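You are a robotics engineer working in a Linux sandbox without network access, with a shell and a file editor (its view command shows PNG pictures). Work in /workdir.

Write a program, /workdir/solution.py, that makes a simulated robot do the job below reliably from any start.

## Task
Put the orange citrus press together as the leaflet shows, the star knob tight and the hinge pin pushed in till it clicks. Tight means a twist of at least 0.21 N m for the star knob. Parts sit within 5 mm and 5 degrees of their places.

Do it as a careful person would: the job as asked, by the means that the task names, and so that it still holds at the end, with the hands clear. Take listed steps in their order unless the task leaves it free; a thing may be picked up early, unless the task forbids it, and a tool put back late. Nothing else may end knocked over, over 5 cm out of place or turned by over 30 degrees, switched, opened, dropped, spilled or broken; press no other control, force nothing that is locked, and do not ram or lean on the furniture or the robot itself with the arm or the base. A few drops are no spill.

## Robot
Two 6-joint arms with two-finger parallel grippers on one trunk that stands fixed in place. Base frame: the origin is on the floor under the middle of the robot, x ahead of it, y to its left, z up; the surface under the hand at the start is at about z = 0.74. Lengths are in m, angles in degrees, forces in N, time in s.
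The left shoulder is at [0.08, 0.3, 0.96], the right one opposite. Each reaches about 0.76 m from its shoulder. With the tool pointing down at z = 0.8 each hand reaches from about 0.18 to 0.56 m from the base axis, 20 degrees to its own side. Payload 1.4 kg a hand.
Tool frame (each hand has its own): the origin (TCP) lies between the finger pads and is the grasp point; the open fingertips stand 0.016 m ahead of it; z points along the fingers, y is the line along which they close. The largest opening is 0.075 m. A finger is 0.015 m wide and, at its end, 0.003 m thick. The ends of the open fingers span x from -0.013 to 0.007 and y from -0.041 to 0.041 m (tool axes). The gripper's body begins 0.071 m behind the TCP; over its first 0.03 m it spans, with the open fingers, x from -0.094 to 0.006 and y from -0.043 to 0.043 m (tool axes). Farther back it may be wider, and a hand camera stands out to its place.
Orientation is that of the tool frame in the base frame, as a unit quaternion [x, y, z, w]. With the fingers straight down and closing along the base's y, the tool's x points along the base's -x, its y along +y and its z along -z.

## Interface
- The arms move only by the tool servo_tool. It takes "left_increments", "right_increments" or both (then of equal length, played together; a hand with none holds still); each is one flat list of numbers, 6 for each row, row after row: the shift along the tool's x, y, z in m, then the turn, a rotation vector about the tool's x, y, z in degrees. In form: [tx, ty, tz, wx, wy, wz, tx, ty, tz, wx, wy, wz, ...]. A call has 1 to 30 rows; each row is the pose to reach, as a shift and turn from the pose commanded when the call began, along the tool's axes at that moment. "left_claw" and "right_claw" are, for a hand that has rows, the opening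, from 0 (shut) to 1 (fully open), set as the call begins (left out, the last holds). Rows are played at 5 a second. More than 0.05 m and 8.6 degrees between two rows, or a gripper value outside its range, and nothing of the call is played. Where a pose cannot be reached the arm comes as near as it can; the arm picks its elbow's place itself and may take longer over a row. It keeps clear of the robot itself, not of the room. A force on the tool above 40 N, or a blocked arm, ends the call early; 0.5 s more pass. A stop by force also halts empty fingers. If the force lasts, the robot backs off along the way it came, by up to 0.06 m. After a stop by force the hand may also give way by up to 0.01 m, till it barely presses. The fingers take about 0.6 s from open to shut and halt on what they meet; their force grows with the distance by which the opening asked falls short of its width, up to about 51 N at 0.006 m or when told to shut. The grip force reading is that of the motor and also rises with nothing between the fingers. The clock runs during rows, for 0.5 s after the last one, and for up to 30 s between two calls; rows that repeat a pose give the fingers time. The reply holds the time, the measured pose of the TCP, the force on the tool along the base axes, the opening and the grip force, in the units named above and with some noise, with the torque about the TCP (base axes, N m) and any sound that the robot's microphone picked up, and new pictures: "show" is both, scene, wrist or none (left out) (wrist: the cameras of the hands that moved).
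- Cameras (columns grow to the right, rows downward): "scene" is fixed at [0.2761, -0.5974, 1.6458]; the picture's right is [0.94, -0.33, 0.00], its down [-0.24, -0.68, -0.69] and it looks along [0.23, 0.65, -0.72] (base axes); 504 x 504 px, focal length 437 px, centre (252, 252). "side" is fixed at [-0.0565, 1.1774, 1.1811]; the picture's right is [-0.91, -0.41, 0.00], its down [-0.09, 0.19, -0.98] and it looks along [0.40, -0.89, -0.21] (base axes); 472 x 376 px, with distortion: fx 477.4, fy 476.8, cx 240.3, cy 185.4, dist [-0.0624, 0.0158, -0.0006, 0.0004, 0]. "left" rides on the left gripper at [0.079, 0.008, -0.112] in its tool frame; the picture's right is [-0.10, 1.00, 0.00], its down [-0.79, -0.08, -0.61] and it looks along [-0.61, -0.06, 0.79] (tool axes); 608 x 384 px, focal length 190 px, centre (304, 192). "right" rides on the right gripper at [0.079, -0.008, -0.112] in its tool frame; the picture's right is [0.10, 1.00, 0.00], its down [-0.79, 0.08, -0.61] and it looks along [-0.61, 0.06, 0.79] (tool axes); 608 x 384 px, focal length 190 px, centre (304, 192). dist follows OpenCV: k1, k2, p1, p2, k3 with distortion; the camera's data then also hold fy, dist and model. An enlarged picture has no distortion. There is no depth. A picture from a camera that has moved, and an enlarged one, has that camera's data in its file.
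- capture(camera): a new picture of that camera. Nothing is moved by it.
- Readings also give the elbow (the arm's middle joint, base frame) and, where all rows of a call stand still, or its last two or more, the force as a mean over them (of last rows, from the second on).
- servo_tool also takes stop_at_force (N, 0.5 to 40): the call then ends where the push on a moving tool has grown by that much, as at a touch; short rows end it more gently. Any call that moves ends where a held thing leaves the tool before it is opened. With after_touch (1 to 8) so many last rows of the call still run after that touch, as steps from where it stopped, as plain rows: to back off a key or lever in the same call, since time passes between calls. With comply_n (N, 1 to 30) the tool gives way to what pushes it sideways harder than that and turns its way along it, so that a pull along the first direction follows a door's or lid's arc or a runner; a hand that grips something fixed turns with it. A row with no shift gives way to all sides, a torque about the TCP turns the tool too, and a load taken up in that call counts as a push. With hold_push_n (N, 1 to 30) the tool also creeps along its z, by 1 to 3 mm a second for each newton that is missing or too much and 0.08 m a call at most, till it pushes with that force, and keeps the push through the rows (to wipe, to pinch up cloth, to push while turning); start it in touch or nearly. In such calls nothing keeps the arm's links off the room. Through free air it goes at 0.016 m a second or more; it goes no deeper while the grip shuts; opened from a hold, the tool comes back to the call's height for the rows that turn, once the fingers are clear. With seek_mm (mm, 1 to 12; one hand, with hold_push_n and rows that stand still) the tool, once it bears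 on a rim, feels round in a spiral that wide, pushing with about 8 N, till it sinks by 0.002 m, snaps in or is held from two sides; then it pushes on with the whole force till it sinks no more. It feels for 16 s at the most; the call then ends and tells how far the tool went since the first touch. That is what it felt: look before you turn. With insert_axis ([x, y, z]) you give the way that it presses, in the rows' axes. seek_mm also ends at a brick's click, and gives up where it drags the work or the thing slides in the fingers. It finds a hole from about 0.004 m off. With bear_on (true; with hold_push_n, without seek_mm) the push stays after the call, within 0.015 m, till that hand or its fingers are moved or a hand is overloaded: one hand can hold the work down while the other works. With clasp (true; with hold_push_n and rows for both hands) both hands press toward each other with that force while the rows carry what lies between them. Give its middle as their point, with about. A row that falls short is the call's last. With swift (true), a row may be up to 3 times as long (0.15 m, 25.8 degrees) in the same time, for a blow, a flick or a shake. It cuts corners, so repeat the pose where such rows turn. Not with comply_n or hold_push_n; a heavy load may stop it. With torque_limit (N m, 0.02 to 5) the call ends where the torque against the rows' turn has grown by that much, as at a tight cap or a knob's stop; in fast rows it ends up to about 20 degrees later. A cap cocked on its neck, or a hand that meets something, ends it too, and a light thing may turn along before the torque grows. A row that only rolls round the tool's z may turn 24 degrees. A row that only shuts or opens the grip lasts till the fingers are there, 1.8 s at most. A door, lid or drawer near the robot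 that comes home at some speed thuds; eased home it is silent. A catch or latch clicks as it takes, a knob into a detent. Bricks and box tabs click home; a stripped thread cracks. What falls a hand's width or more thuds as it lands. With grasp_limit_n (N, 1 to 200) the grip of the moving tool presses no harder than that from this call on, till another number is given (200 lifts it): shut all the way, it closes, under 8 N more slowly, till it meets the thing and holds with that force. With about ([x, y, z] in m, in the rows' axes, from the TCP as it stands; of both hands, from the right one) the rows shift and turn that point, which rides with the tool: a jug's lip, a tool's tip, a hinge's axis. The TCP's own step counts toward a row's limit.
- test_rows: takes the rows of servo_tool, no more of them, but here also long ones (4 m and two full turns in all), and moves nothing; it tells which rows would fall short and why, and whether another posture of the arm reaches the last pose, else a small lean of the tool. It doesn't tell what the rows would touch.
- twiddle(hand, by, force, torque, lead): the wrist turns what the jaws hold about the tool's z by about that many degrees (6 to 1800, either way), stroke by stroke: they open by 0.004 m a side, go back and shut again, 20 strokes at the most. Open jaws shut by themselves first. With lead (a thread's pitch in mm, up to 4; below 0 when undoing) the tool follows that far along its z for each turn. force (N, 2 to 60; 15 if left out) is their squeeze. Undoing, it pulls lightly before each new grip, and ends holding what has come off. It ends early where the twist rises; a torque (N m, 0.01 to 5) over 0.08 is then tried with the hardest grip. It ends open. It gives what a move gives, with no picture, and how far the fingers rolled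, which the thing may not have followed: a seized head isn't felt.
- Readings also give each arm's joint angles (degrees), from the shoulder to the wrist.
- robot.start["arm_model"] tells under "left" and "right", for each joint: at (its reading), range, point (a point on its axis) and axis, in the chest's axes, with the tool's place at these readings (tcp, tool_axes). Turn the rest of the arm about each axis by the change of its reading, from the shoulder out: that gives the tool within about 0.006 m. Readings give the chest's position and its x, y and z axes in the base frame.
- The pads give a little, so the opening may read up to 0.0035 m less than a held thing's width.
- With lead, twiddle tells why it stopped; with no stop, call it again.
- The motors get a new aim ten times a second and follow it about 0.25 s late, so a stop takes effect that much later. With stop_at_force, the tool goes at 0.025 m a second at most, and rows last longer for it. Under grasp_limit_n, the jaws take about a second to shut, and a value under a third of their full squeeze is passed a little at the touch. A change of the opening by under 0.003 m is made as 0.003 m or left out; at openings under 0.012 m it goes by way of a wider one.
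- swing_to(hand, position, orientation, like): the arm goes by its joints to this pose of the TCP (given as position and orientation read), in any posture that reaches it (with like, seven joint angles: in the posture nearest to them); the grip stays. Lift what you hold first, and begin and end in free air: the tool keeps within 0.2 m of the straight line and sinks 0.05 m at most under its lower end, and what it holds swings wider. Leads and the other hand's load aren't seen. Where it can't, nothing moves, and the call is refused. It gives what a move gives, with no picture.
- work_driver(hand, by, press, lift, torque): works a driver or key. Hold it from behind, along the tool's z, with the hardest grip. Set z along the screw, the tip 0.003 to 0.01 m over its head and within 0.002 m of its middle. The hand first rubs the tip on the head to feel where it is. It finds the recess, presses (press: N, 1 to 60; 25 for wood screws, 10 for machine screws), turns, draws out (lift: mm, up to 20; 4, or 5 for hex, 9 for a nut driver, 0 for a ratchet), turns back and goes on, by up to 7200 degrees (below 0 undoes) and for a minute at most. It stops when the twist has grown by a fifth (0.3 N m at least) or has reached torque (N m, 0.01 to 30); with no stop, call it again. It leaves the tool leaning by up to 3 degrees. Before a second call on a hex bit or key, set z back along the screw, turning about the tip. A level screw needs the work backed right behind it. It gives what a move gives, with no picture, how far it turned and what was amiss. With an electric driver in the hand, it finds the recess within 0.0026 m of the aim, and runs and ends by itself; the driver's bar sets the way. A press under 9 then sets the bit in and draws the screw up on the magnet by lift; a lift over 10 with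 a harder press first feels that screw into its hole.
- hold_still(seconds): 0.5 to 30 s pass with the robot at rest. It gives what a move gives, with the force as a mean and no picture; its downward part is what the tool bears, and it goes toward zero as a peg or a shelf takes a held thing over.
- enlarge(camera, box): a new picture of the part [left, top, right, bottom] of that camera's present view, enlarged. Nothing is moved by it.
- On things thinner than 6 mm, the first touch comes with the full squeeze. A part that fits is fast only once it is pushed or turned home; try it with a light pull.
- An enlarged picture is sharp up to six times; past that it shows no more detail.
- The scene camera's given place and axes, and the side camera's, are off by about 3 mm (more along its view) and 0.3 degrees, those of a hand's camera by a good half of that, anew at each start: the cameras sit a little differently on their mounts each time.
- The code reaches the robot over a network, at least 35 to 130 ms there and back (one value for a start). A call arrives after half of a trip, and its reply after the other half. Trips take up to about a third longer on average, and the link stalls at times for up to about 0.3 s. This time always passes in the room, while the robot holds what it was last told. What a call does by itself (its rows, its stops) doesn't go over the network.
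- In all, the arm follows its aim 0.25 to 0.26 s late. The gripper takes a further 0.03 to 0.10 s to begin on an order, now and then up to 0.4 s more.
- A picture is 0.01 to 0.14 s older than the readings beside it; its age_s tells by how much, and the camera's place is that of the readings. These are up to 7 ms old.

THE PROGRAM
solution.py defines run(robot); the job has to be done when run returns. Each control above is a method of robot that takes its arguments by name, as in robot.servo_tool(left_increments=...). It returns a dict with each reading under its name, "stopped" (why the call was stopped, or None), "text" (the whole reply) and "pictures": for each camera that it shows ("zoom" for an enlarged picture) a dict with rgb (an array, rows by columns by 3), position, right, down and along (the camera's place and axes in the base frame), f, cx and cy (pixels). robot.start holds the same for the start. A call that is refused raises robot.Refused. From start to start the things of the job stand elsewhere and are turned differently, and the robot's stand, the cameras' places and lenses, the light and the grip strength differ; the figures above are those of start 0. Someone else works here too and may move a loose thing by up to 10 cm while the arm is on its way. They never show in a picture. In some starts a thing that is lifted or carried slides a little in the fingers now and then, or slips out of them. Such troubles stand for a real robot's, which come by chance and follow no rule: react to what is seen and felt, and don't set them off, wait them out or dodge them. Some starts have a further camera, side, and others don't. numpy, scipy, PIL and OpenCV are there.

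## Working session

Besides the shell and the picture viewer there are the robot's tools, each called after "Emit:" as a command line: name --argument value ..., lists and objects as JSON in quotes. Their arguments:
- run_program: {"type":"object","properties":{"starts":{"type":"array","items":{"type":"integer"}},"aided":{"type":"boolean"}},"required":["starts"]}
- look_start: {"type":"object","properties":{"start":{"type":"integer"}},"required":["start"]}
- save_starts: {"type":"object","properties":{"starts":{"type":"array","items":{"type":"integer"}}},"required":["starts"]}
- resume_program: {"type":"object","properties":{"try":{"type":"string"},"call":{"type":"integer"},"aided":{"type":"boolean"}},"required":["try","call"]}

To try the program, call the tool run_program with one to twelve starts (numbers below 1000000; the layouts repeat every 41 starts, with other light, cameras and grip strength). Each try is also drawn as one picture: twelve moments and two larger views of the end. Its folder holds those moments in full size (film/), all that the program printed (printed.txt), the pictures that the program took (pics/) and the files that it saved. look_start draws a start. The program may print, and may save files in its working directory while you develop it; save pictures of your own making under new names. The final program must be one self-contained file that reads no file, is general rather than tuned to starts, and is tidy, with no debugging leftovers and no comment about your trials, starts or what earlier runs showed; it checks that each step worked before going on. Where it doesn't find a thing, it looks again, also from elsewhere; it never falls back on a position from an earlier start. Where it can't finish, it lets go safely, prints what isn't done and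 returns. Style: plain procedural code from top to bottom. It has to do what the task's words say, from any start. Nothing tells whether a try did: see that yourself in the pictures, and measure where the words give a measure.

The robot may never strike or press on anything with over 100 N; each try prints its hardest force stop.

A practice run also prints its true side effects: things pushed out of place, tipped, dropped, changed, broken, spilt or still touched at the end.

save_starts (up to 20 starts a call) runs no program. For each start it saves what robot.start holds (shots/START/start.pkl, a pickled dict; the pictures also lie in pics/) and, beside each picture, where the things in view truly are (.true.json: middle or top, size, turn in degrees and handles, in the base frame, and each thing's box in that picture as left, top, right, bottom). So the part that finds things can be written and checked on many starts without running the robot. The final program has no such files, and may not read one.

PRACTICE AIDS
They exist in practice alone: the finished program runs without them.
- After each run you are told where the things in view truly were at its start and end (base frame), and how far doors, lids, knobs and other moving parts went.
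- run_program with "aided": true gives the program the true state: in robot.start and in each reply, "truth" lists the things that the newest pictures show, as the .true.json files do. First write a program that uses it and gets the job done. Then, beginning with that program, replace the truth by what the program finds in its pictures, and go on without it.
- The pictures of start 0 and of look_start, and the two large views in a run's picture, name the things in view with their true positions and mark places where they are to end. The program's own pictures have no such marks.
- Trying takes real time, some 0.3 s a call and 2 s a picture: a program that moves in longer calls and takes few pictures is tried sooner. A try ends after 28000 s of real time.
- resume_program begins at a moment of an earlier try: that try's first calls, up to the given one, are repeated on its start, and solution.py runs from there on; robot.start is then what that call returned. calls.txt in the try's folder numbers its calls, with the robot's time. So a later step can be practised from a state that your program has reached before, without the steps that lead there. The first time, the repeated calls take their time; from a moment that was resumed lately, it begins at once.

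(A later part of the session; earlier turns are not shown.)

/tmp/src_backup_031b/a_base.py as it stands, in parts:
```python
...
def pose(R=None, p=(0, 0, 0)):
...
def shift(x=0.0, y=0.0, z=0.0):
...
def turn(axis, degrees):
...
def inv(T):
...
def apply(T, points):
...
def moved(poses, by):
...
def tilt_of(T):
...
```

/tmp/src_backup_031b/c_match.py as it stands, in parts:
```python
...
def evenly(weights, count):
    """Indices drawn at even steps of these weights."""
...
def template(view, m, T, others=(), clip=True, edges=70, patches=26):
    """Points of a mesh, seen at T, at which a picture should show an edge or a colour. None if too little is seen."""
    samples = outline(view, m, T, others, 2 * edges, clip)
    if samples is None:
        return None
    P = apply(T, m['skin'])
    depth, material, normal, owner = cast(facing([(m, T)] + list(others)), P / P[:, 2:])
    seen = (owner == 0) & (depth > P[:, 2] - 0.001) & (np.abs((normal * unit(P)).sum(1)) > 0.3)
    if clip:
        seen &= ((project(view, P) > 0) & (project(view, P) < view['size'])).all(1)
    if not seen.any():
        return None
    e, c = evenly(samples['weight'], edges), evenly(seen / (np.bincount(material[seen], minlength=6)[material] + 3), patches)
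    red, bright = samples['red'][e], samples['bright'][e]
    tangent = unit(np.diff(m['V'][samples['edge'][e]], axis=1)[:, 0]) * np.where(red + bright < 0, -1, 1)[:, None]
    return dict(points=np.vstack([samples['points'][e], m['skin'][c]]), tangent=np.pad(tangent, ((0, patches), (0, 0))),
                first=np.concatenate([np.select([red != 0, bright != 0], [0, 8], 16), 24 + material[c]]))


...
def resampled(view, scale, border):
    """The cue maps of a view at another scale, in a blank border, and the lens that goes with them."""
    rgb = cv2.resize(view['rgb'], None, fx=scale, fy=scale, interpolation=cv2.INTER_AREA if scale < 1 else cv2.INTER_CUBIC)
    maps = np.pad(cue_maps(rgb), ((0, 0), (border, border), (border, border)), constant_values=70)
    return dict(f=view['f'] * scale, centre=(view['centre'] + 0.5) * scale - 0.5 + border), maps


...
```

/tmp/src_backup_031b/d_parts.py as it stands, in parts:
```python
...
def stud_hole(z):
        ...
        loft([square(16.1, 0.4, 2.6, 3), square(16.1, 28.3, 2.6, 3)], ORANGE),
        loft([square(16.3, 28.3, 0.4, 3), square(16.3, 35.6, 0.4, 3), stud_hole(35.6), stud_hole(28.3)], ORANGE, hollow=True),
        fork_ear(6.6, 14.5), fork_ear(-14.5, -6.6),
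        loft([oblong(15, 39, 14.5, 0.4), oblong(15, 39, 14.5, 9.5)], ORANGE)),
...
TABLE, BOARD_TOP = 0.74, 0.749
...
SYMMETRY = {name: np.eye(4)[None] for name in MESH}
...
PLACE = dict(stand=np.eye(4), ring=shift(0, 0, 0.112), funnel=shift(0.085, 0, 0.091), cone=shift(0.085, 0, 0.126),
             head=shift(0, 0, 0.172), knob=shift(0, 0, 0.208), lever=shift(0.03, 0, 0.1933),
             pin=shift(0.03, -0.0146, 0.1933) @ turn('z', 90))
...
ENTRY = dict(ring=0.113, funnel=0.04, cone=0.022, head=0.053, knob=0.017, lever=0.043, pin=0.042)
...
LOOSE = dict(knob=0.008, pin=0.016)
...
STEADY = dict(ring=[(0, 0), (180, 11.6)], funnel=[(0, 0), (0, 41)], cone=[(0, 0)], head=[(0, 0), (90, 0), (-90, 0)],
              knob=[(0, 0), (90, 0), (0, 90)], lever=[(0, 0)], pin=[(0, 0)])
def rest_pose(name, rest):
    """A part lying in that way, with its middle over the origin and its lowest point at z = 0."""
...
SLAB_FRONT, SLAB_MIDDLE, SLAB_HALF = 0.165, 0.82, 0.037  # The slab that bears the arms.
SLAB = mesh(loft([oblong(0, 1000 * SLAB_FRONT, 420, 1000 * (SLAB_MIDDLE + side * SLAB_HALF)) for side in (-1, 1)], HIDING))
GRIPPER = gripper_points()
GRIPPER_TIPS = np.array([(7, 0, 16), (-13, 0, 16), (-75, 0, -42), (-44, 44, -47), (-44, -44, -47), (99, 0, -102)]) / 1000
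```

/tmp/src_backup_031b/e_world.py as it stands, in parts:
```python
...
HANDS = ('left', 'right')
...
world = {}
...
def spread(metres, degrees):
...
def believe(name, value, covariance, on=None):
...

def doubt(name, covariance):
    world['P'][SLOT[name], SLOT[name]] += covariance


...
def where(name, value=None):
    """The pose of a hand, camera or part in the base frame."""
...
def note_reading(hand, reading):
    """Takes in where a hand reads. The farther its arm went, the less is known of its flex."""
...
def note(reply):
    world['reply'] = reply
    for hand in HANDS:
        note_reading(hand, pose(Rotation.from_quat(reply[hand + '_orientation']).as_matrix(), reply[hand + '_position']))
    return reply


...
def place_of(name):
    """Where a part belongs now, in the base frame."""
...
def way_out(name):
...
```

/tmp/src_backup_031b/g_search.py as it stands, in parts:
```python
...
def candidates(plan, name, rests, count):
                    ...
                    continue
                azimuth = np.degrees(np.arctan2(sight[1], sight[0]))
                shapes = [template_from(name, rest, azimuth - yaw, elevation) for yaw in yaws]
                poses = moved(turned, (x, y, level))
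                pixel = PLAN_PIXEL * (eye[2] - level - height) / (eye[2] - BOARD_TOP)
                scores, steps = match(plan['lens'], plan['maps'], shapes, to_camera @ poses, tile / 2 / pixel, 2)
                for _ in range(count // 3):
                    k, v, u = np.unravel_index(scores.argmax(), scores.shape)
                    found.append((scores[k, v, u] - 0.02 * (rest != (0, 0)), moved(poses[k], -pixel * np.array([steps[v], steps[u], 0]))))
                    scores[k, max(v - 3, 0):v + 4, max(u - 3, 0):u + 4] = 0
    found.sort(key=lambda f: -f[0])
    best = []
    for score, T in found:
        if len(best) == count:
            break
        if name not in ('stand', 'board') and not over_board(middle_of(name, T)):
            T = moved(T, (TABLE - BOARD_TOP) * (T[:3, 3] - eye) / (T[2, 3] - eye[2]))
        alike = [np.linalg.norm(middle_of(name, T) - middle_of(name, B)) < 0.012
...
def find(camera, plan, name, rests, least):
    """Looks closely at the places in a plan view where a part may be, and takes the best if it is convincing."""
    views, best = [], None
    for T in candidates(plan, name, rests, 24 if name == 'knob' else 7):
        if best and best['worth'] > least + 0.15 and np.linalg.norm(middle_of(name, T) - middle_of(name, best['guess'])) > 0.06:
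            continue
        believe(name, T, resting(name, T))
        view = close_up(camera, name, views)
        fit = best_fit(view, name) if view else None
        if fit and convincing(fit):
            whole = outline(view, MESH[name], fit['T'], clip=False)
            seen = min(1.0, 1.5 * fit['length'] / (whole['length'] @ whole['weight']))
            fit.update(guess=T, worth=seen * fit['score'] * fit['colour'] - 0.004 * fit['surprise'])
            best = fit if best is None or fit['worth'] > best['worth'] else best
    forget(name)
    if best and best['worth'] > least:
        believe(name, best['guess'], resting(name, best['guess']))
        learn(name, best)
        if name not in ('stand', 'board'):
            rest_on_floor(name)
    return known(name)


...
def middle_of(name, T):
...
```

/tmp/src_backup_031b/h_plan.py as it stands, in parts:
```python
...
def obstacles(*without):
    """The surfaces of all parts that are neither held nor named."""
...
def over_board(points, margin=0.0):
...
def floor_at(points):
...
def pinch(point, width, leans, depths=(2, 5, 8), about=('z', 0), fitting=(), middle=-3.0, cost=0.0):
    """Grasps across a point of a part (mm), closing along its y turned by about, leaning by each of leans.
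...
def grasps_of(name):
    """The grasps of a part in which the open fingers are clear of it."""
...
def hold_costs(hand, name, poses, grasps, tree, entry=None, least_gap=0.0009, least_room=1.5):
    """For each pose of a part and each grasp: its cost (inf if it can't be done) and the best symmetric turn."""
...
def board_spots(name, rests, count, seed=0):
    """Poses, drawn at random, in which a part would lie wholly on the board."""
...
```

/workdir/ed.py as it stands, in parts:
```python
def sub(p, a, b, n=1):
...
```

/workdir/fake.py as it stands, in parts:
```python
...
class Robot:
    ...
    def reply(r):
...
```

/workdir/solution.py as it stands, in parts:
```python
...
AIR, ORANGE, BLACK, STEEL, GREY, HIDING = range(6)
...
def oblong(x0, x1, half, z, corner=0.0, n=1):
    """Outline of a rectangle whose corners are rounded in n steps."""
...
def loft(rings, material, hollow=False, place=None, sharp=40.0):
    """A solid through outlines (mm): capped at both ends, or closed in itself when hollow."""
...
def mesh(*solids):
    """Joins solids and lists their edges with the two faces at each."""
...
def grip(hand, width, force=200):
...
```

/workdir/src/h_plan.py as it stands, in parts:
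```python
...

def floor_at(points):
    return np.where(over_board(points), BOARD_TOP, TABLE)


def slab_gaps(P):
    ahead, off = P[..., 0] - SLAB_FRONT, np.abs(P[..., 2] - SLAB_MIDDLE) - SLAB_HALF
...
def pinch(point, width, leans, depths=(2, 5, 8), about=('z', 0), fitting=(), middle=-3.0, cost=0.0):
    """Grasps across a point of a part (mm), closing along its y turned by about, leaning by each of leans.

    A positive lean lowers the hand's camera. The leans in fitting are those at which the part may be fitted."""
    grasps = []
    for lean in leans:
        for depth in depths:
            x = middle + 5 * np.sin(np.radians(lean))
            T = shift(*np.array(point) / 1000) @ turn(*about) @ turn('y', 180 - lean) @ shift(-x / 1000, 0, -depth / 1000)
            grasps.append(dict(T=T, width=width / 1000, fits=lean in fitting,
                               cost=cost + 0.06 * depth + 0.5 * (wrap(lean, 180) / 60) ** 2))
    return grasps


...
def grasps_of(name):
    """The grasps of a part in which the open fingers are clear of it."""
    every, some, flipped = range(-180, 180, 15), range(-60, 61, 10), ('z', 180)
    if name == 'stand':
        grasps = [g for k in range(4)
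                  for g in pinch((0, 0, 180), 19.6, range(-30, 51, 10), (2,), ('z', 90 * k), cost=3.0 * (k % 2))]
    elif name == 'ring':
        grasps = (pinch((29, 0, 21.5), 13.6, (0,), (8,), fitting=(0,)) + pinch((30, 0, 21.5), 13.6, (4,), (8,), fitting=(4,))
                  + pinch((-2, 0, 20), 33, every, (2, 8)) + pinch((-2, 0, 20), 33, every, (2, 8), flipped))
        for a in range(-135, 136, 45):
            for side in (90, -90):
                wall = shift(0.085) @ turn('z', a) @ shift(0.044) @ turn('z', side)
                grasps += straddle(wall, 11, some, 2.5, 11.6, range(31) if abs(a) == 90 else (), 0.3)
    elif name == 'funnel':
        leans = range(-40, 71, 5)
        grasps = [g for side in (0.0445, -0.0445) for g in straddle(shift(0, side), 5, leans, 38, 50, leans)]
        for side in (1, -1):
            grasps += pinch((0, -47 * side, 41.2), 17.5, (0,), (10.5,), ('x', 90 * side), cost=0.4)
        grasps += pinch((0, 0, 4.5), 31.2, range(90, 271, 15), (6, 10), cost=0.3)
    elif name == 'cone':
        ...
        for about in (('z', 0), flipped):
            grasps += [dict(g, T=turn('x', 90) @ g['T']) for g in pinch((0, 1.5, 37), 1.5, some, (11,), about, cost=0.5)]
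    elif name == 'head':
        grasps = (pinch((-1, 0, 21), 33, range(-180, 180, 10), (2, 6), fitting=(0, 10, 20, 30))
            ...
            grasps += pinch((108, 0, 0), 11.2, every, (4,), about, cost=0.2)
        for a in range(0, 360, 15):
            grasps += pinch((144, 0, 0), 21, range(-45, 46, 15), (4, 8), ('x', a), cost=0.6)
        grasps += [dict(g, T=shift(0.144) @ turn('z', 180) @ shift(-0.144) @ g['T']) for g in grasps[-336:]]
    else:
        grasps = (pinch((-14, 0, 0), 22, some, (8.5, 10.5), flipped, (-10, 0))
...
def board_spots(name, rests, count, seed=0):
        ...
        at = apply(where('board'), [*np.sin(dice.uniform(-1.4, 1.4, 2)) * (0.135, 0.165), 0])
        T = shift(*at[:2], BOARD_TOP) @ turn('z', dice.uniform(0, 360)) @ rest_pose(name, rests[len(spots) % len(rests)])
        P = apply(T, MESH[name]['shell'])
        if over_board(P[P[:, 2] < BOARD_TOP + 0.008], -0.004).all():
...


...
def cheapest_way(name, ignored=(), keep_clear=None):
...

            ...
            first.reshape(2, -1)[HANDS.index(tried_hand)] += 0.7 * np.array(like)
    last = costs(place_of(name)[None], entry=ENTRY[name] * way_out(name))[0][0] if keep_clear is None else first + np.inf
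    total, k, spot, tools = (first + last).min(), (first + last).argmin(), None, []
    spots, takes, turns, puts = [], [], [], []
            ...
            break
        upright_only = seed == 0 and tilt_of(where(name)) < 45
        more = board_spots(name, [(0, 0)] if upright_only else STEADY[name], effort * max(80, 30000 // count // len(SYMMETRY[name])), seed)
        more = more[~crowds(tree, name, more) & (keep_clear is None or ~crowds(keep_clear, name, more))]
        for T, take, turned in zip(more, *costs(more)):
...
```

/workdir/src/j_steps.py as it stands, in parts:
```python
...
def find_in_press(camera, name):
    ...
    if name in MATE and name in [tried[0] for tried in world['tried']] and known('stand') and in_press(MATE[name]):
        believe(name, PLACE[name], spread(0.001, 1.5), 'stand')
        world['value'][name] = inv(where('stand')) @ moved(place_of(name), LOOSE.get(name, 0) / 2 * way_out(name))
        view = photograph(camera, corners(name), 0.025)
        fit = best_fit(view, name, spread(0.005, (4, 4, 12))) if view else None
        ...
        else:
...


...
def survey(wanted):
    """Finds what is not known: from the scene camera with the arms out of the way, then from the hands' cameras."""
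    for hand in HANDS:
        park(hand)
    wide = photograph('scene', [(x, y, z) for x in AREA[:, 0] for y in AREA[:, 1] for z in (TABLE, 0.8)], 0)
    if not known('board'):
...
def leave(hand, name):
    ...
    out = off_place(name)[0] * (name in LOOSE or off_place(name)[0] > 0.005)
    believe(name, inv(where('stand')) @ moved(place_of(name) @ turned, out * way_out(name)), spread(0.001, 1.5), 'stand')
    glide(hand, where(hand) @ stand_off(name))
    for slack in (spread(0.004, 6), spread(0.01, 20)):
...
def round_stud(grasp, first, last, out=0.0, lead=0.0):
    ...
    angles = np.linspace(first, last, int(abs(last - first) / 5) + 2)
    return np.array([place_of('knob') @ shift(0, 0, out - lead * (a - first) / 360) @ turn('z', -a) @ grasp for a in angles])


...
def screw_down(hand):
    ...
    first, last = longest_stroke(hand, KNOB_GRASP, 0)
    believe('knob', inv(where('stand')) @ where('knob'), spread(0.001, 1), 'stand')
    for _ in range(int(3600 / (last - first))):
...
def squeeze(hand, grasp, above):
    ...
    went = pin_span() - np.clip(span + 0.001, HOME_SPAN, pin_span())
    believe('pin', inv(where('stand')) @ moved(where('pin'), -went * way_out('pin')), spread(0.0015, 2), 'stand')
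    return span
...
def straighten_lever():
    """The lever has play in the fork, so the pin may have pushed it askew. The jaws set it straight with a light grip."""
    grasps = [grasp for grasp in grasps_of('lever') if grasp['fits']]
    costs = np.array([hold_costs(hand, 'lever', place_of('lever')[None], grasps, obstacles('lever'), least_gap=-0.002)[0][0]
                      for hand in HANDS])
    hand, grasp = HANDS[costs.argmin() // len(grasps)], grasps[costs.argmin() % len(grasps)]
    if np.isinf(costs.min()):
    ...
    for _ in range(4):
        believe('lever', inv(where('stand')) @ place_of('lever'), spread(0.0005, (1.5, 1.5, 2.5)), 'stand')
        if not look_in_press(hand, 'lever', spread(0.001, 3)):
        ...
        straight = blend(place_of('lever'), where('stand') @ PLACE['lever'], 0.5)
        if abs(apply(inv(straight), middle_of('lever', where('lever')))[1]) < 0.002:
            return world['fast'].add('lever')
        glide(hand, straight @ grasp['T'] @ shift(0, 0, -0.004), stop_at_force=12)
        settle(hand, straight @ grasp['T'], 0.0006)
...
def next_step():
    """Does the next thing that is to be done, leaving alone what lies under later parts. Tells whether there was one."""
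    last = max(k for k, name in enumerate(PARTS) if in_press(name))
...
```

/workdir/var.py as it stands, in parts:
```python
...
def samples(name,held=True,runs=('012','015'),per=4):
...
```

```bash
cd /workdir; python3 - <<'E'
from ed import *
j='src/j_steps.py'; h='src/h_plan.py'; g='src/g_search.py'; d='src/d_parts.py'; c='src/c_match.py'; e='src/e_world.py'
sub(j,"""        if abs(apply(inv(straight), middle_of('lever', where('lever')))[1]) < 0.002:
            return world['fast'].add('lever')
""","""        _, halfway_aside, _ = apply(inv(straight) @ where('lever'), (0.09, 0, 0))
        if abs(halfway_aside) < 0.002:
            return world['fast'].add('lever')
""")
sub(h,"""def floor_at(points):
    return np.where(over_board(points), BOARD_TOP, TABLE)


""","")
sub(c,"""    e, c = evenly(samples['weight'], edges), evenly(seen / (np.bincount(material[seen], minlength=6)[material] + 3), patches)
""","""    e = evenly(samples['weight'], edges)
    c = evenly(seen / (np.bincount(material[seen], minlength=6)[material] + 3), patches)
""")
sub(c,"""    rgb = cv2.resize(view['rgb'], None, fx=scale, fy=scale, interpolation=cv2.INTER_AREA if scale < 1 else cv2.INTER_CUBIC)
""","""    way = cv2.INTER_AREA if scale < 1 else cv2.INTER_CUBIC
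    rgb = cv2.resize(view['rgb'], None, fx=scale, fy=scale, interpolation=way)
""")
sub(d,"""stud_hole(35.6), stud_hole(28.3)], ORANGE, hollow=True),""","""stud_hole(35.6), stud_hole(28.3)],
             ORANGE, hollow=True),""")
sub(d,"""SLAB = mesh(loft([oblong(0, 1000 * SLAB_FRONT, 420, 1000 * (SLAB_MIDDLE + side * SLAB_HALF)) for side in (-1, 1)], HIDING))""",
"""SLAB = mesh(loft([oblong(0, 1000 * SLAB_FRONT, 420, 1000 * (SLAB_MIDDLE + z)) for z in (-SLAB_HALF, SLAB_HALF)],
                 HIDING))""")
sub(d,"""(-44, 44, -47), (-44, -44, -47), (99, 0, -102)]) / 1000""","""(-44, 44, -47), (-44, -44, -47),
                         (99, 0, -102)]) / 1000""")
sub(e,"""        note_reading(hand, pose(Rotation.from_quat(reply[hand + '_orientation']).as_matrix(), reply[hand + '_position']))
""","""        R = Rotation.from_quat(reply[hand + '_orientation']).as_matrix()
        note_reading(hand, pose(R, reply[hand + '_position']))
""")
sub(g,"""                    found.append((scores[k, v, u] - 0.02 * (rest != (0, 0)), moved(poses[k], -pixel * np.array([steps[v], steps[u], 0]))))
""","""                    T = moved(poses[k], -pixel * np.array([steps[v], steps[u], 0]))
                    found.append((scores[k, v, u] - 0.02 * (rest != (0, 0)), T))
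""")
sub(g,"""        if best and best['worth'] > least + 0.15 and np.linalg.norm(middle_of(name, T) - middle_of(name, best['guess'])) > 0.06:
            continue
""","""        sure = best and best['worth'] > least + 0.15
        if sure and np.linalg.norm(middle_of(name, T) - middle_of(name, best['guess'])) > 0.06:
            continue
""")
sub(h,"""            T = shift(*np.array(point) / 1000) @ turn(*about) @ turn('y', 180 - lean) @ shift(-x / 1000, 0, -depth / 1000)
            grasps.append(dict(T=T, width""","""            T = shift(*np.array(point) / 1000) @ turn(*about) @ turn('y', 180 - lean)
            grasps.append(dict(T=T @ shift(-x / 1000, 0, -depth / 1000), width""")
sub(h,"""        grasps = (pinch((29, 0, 21.5), 13.6, (0,), (8,), fitting=(0,)) + pinch((30, 0, 21.5), 13.6, (4,), (8,), fitting=(4,))
""","""        grasps = (pinch((29, 0, 21.5), 13.6, (0,), (8,), fitting=(0,))
                  + pinch((30, 0, 21.5), 13.6, (4,), (8,), fitting=(4,))
""")
sub(h,"""            grasps += [dict(g, T=turn('x', 90) @ g['T']) for g in pinch((0, 1.5, 37), 1.5, some, (11,), about, cost=0.5)]
""","""            by_brim = pinch((0, 1.5, 37), 1.5, some, (11,), about, cost=0.5)
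            grasps += [dict(g, T=turn('x', 90) @ g['T']) for g in by_brim]
""")
sub(h,"""        T = shift(*at[:2], BOARD_TOP) @ turn('z', dice.uniform(0, 360)) @ rest_pose(name, rests[len(spots) % len(rests)])
""","""        lie = rest_pose(name, rests[len(spots) % len(rests)])
        T = shift(*at[:2], BOARD_TOP) @ turn('z', dice.uniform(0, 360)) @ lie
""")
sub(h,"""    last = costs(place_of(name)[None], entry=ENTRY[name] * way_out(name))[0][0] if keep_clear is None else first + np.inf
""","""    last = np.full(2 * count, np.inf)
    if keep_clear is None:
        last = costs(place_of(name)[None], entry=ENTRY[name] * way_out(name))[0][0]
""")
sub(h,"""        upright_only = seed == 0 and tilt_of(where(name)) < 45
        more = board_spots(name, [(0, 0)] if upright_only else STEADY[name], effort * max(80, 30000 // count // len(SYMMETRY[name])), seed)
""","""        rests = [(0, 0)] if seed == 0 and tilt_of(where(name)) < 45 else STEADY[name]
        more = board_spots(name, rests, effort * max(80, 30000 // count // len(SYMMETRY[name])), seed)
""")
sub(h,"""        for a in range(0, 360, 15):
            grasps += pinch((144, 0, 0), 21, range(-45, 46, 15), (4, 8), ('x', a), cost=0.6)
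        grasps += [dict(g, T=shift(0.144) @ turn('z', 180) @ shift(-0.144) @ g['T']) for g in grasps[-336:]]
""","""        by_handle = [g for a in every for g in pinch((144, 0, 0), 21, range(-45, 46, 15), (4, 8), ('x', a), cost=0.6)]
        grasps += by_handle + [dict(g, T=shift(0.144) @ turn('z', 180) @ shift(-0.144) @ g['T']) for g in by_handle]
""")
sub(j,"""    Where it gets no farther it feels round in a spiral. What the soft joints lag behind is made up for, within bounds.\"\"\"""",
"""    Where it gets no farther it feels round in a spiral. The soft joints' lag is made up for, within bounds.\"\"\"""")
sub(j,"""    believe(name, inv(where('stand')) @ moved(place_of(name) @ turned, out * way_out(name)), spread(0.001, 1.5), 'stand')
""","""    believe_in_press(name, moved(place_of(name) @ turned, out * way_out(name)), spread(0.001, 1.5))
""")
sub(j,"""        believe(name, PLACE[name], spread(0.001, 1.5), 'stand')
        world['value'][name] = inv(where('stand')) @ moved(place_of(name), LOOSE.get(name, 0) / 2 * way_out(name))
""","""        believe_in_press(name, moved(place_of(name), LOOSE.get(name, 0) / 2 * way_out(name)), spread(0.001, 1.5))
""")
sub(j,"believe('knob', inv(where('stand')) @ where('knob'), spread(0.001, 1), 'stand')","believe_in_press('knob', where('knob'), spread(0.001, 1))")
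sub(j,"believe('pin', inv(where('stand')) @ moved(where('pin'), -went * way_out('pin')), spread(0.0015, 2), 'stand')","believe_in_press('pin', moved(where('pin'), -went * way_out('pin')), spread(0.0015, 2))")
sub(j,"believe('lever', inv(where('stand')) @ place_of('lever'), spread(0.0005, (1.5, 1.5, 2.5)), 'stand')","believe_in_press('lever', place_of('lever'), spread(0.0005, (1.5, 1.5, 2.5)))")
sub(e,"""def doubt(name""","""def believe_in_press(name, T, covariance):
    believe(name, inv(where('stand')) @ T, covariance, 'stand')


def doubt(name""")
sub(j,"""    return np.array([place_of('knob') @ shift(0, 0, out - lead * (a - first) / 360) @ turn('z', -a) @ grasp for a in angles])
""","""    poses = [shift(0, 0, out - lead * (a - first) / 360) @ turn('z', -a) for a in angles]
    return place_of('knob') @ np.array(poses) @ grasp
""")
sub(j,"""    for hand in HANDS:
        for grasp in [g for turned in (0, 180) for g in pinch((30, 0, 21.3), 55, (0, 10, 20, 30), (16,), ('z', turned))]:
""","""    grasps = [g for turned in (0, 180) for g in pinch((30, 0, 21.3), 55, (0, 10, 20, 30), (16,), ('z', turned))]
    for hand in HANDS:
        for grasp in grasps:
""")
sub(j,"""    \"\"\"The lever has play in the fork, so the pin may have pushed it askew. The jaws set it straight with a light grip.\"\"\"
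    grasps = [grasp for grasp in grasps_of('lever') if grasp['fits']]
    costs = np.array([hold_costs(hand, 'lever', place_of('lever')[None], grasps, obstacles('lever'), least_gap=-0.002)[0][0]
                      for hand in HANDS])
""","""    \"\"\"The lever has play in the fork, so the pin may push it askew. The jaws set it straight with a light grip.\"\"\"
    grasps, tree = [grasp for grasp in grasps_of('lever') if grasp['fits']], obstacles('lever')
    costs = np.array([hold_costs(hand, 'lever', place_of('lever')[None], grasps, tree, least_gap=-0.002)[0][0]
                      for hand in HANDS])
""")
sub(j,"""Does the next thing that is to be done, leaving alone what lies under later parts. Tells whether there was one.""","""Does the next thing to be done, leaving alone what lies under later parts. Tells whether there was one.""")
s=open('src/a_base.py').read()
open('src/a_base.py','w').write('''"""Puts the citrus press together: ring arm, funnel, reamer cone, fork head, star knob, lever and hinge pin.

The parts are found by fitting models of them to the pictures. The stand is slid to where the arms can work above it.
Each part is then taken, put down for another grasp if need be, and steered into its fit by the hand's camera.
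"""
'''+s)
E
./mk.sh; awk 'length>120{print FILENAME":"FNR": "length}' solution.py; grep -n "by_brim" -B3 src/h_plan.py | head; cat fake.py | head -30
```

```text
2470 ../solution.py
116-    elif name == 'cone':
117-        grasps = straddle(np.eye(4), 49, range(-45, 61, 5), 4.8, 14, range(-30, 51))
118-        for about in (('z', 0), flipped):
119:            by_brim = pinch((0, 1.5, 37), 1.5, some, (11,), about, cost=0.5)
120:            grasps += [dict(g, T=turn('x', 90) @ g['T']) for g in by_brim]
"""Kinematic stub: catches Python errors in the flow. usage: fake.py START"""
import sys,os,pickle,numpy as np,json
from scipy.spatial.transform import Rotation
os.makedirs('/tmp/fk',exist_ok=True); os.chdir('/tmp/fk'); os.system('rm -f /tmp/fk/*')
G={'__name__':'sol'}; exec(compile(open('/workdir/solution.py').read(),'solution.py','exec'),G)
pose,inv,from_rotvec,gap=G['pose'],G['inv'],G['from_rotvec'],G['gap']
s=int(sys.argv[1])
class Robot:
    class Refused(Exception): pass
    def __init__(r):
        r.start=pickle.load(open(f'/workdir/shots/{s}/start.pkl','rb'))
        r.start['truth']=list(pickle.load(open('/workdir/truth.pkl','rb'))[s].values())
        r.T={h:pose(Rotation.from_quat(r.start[h+'_orientation']).as_matrix(),r.start[h+'_position']) for h in('left','right')}
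        r.w=dict(left=.075,right=.075); r.t=0
        r.cam={c:pose(np.array([p['right'],p['down'],p['along']]).T,p['position']) for c,p in r.start['pictures'].items()}
        r.mount={h:inv(r.T[h])@r.cam[h] for h in r.T}
    def reply(r):
        d=dict(stopped=None,text='click',heard='snap',time_s=r.t)
        for h in r.T: d.update({h+'_position':r.T[h][:3,3].tolist(),h+'_orientation':Rotation.from_matrix(r.T[h][:3,:3]).as_quat().tolist(),h+'_gripper_width':r.w[h],h+'_wrist_force':[0,0,0],h+'_ft_torque':[0,0,.95],h+'_gripper_force':0})
        return d
    def servo_tool(r,**k):
        for h in r.T:
            if h+'_increments' in k:
                rows=np.array(k[h+'_increments']).reshape(-1,6); assert 1<=len(rows)<=30; prev=np.eye(4)
                for x in rows:
                    D=pose(from_rotvec(x[3:]),x[:3]); d,a=gap(prev,D); assert d<=.05*(1+2*k.get('swift',0)) and a<=8.6*(1+2*k.get('swift',0)),(d,a); prev=D
                r.T[h]=r.T[h]@prev; r.t+=.2*len(rows)+.5
                if h+'_claw' in k: r.w[h]=k[h+'_claw']*.075 or Robot.W
        return dict(r.reply(),stopped='twist' if 'torque_limit' in k and not k['swift'] else None)
    def hold_still(r,**k): return r.reply()
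```

```bash
cd /workdir; ./mk.sh y_debug.py; timeout 400 python3 fake.py 2; grep -E "TROUBLE|END|Error|line " /tmp/fk/log.txt | tail; grep -c drag /tmp/fk/log.txt
```

```text
2560 ../solution.py
   EXTRA heard snap
  #370 s l n22  off [-0.  0.  0.] 0.0 F[0 0 0] tq0.95 w40.0 
END calls 370 sim 421s fast ['knob', 'lever', 'pin'] real 46s cpu 47s fitted ['ring', 'funnel', 'cone', 'head', 'knob', 'lever', 'pin']
END calls 370 sim 421s fast ['knob', 'lever', 'pin'] real 46s cpu 47s fitted ['ring', 'funnel', 'cone', 'head', 'knob', 'lever', 'pin']
30
```

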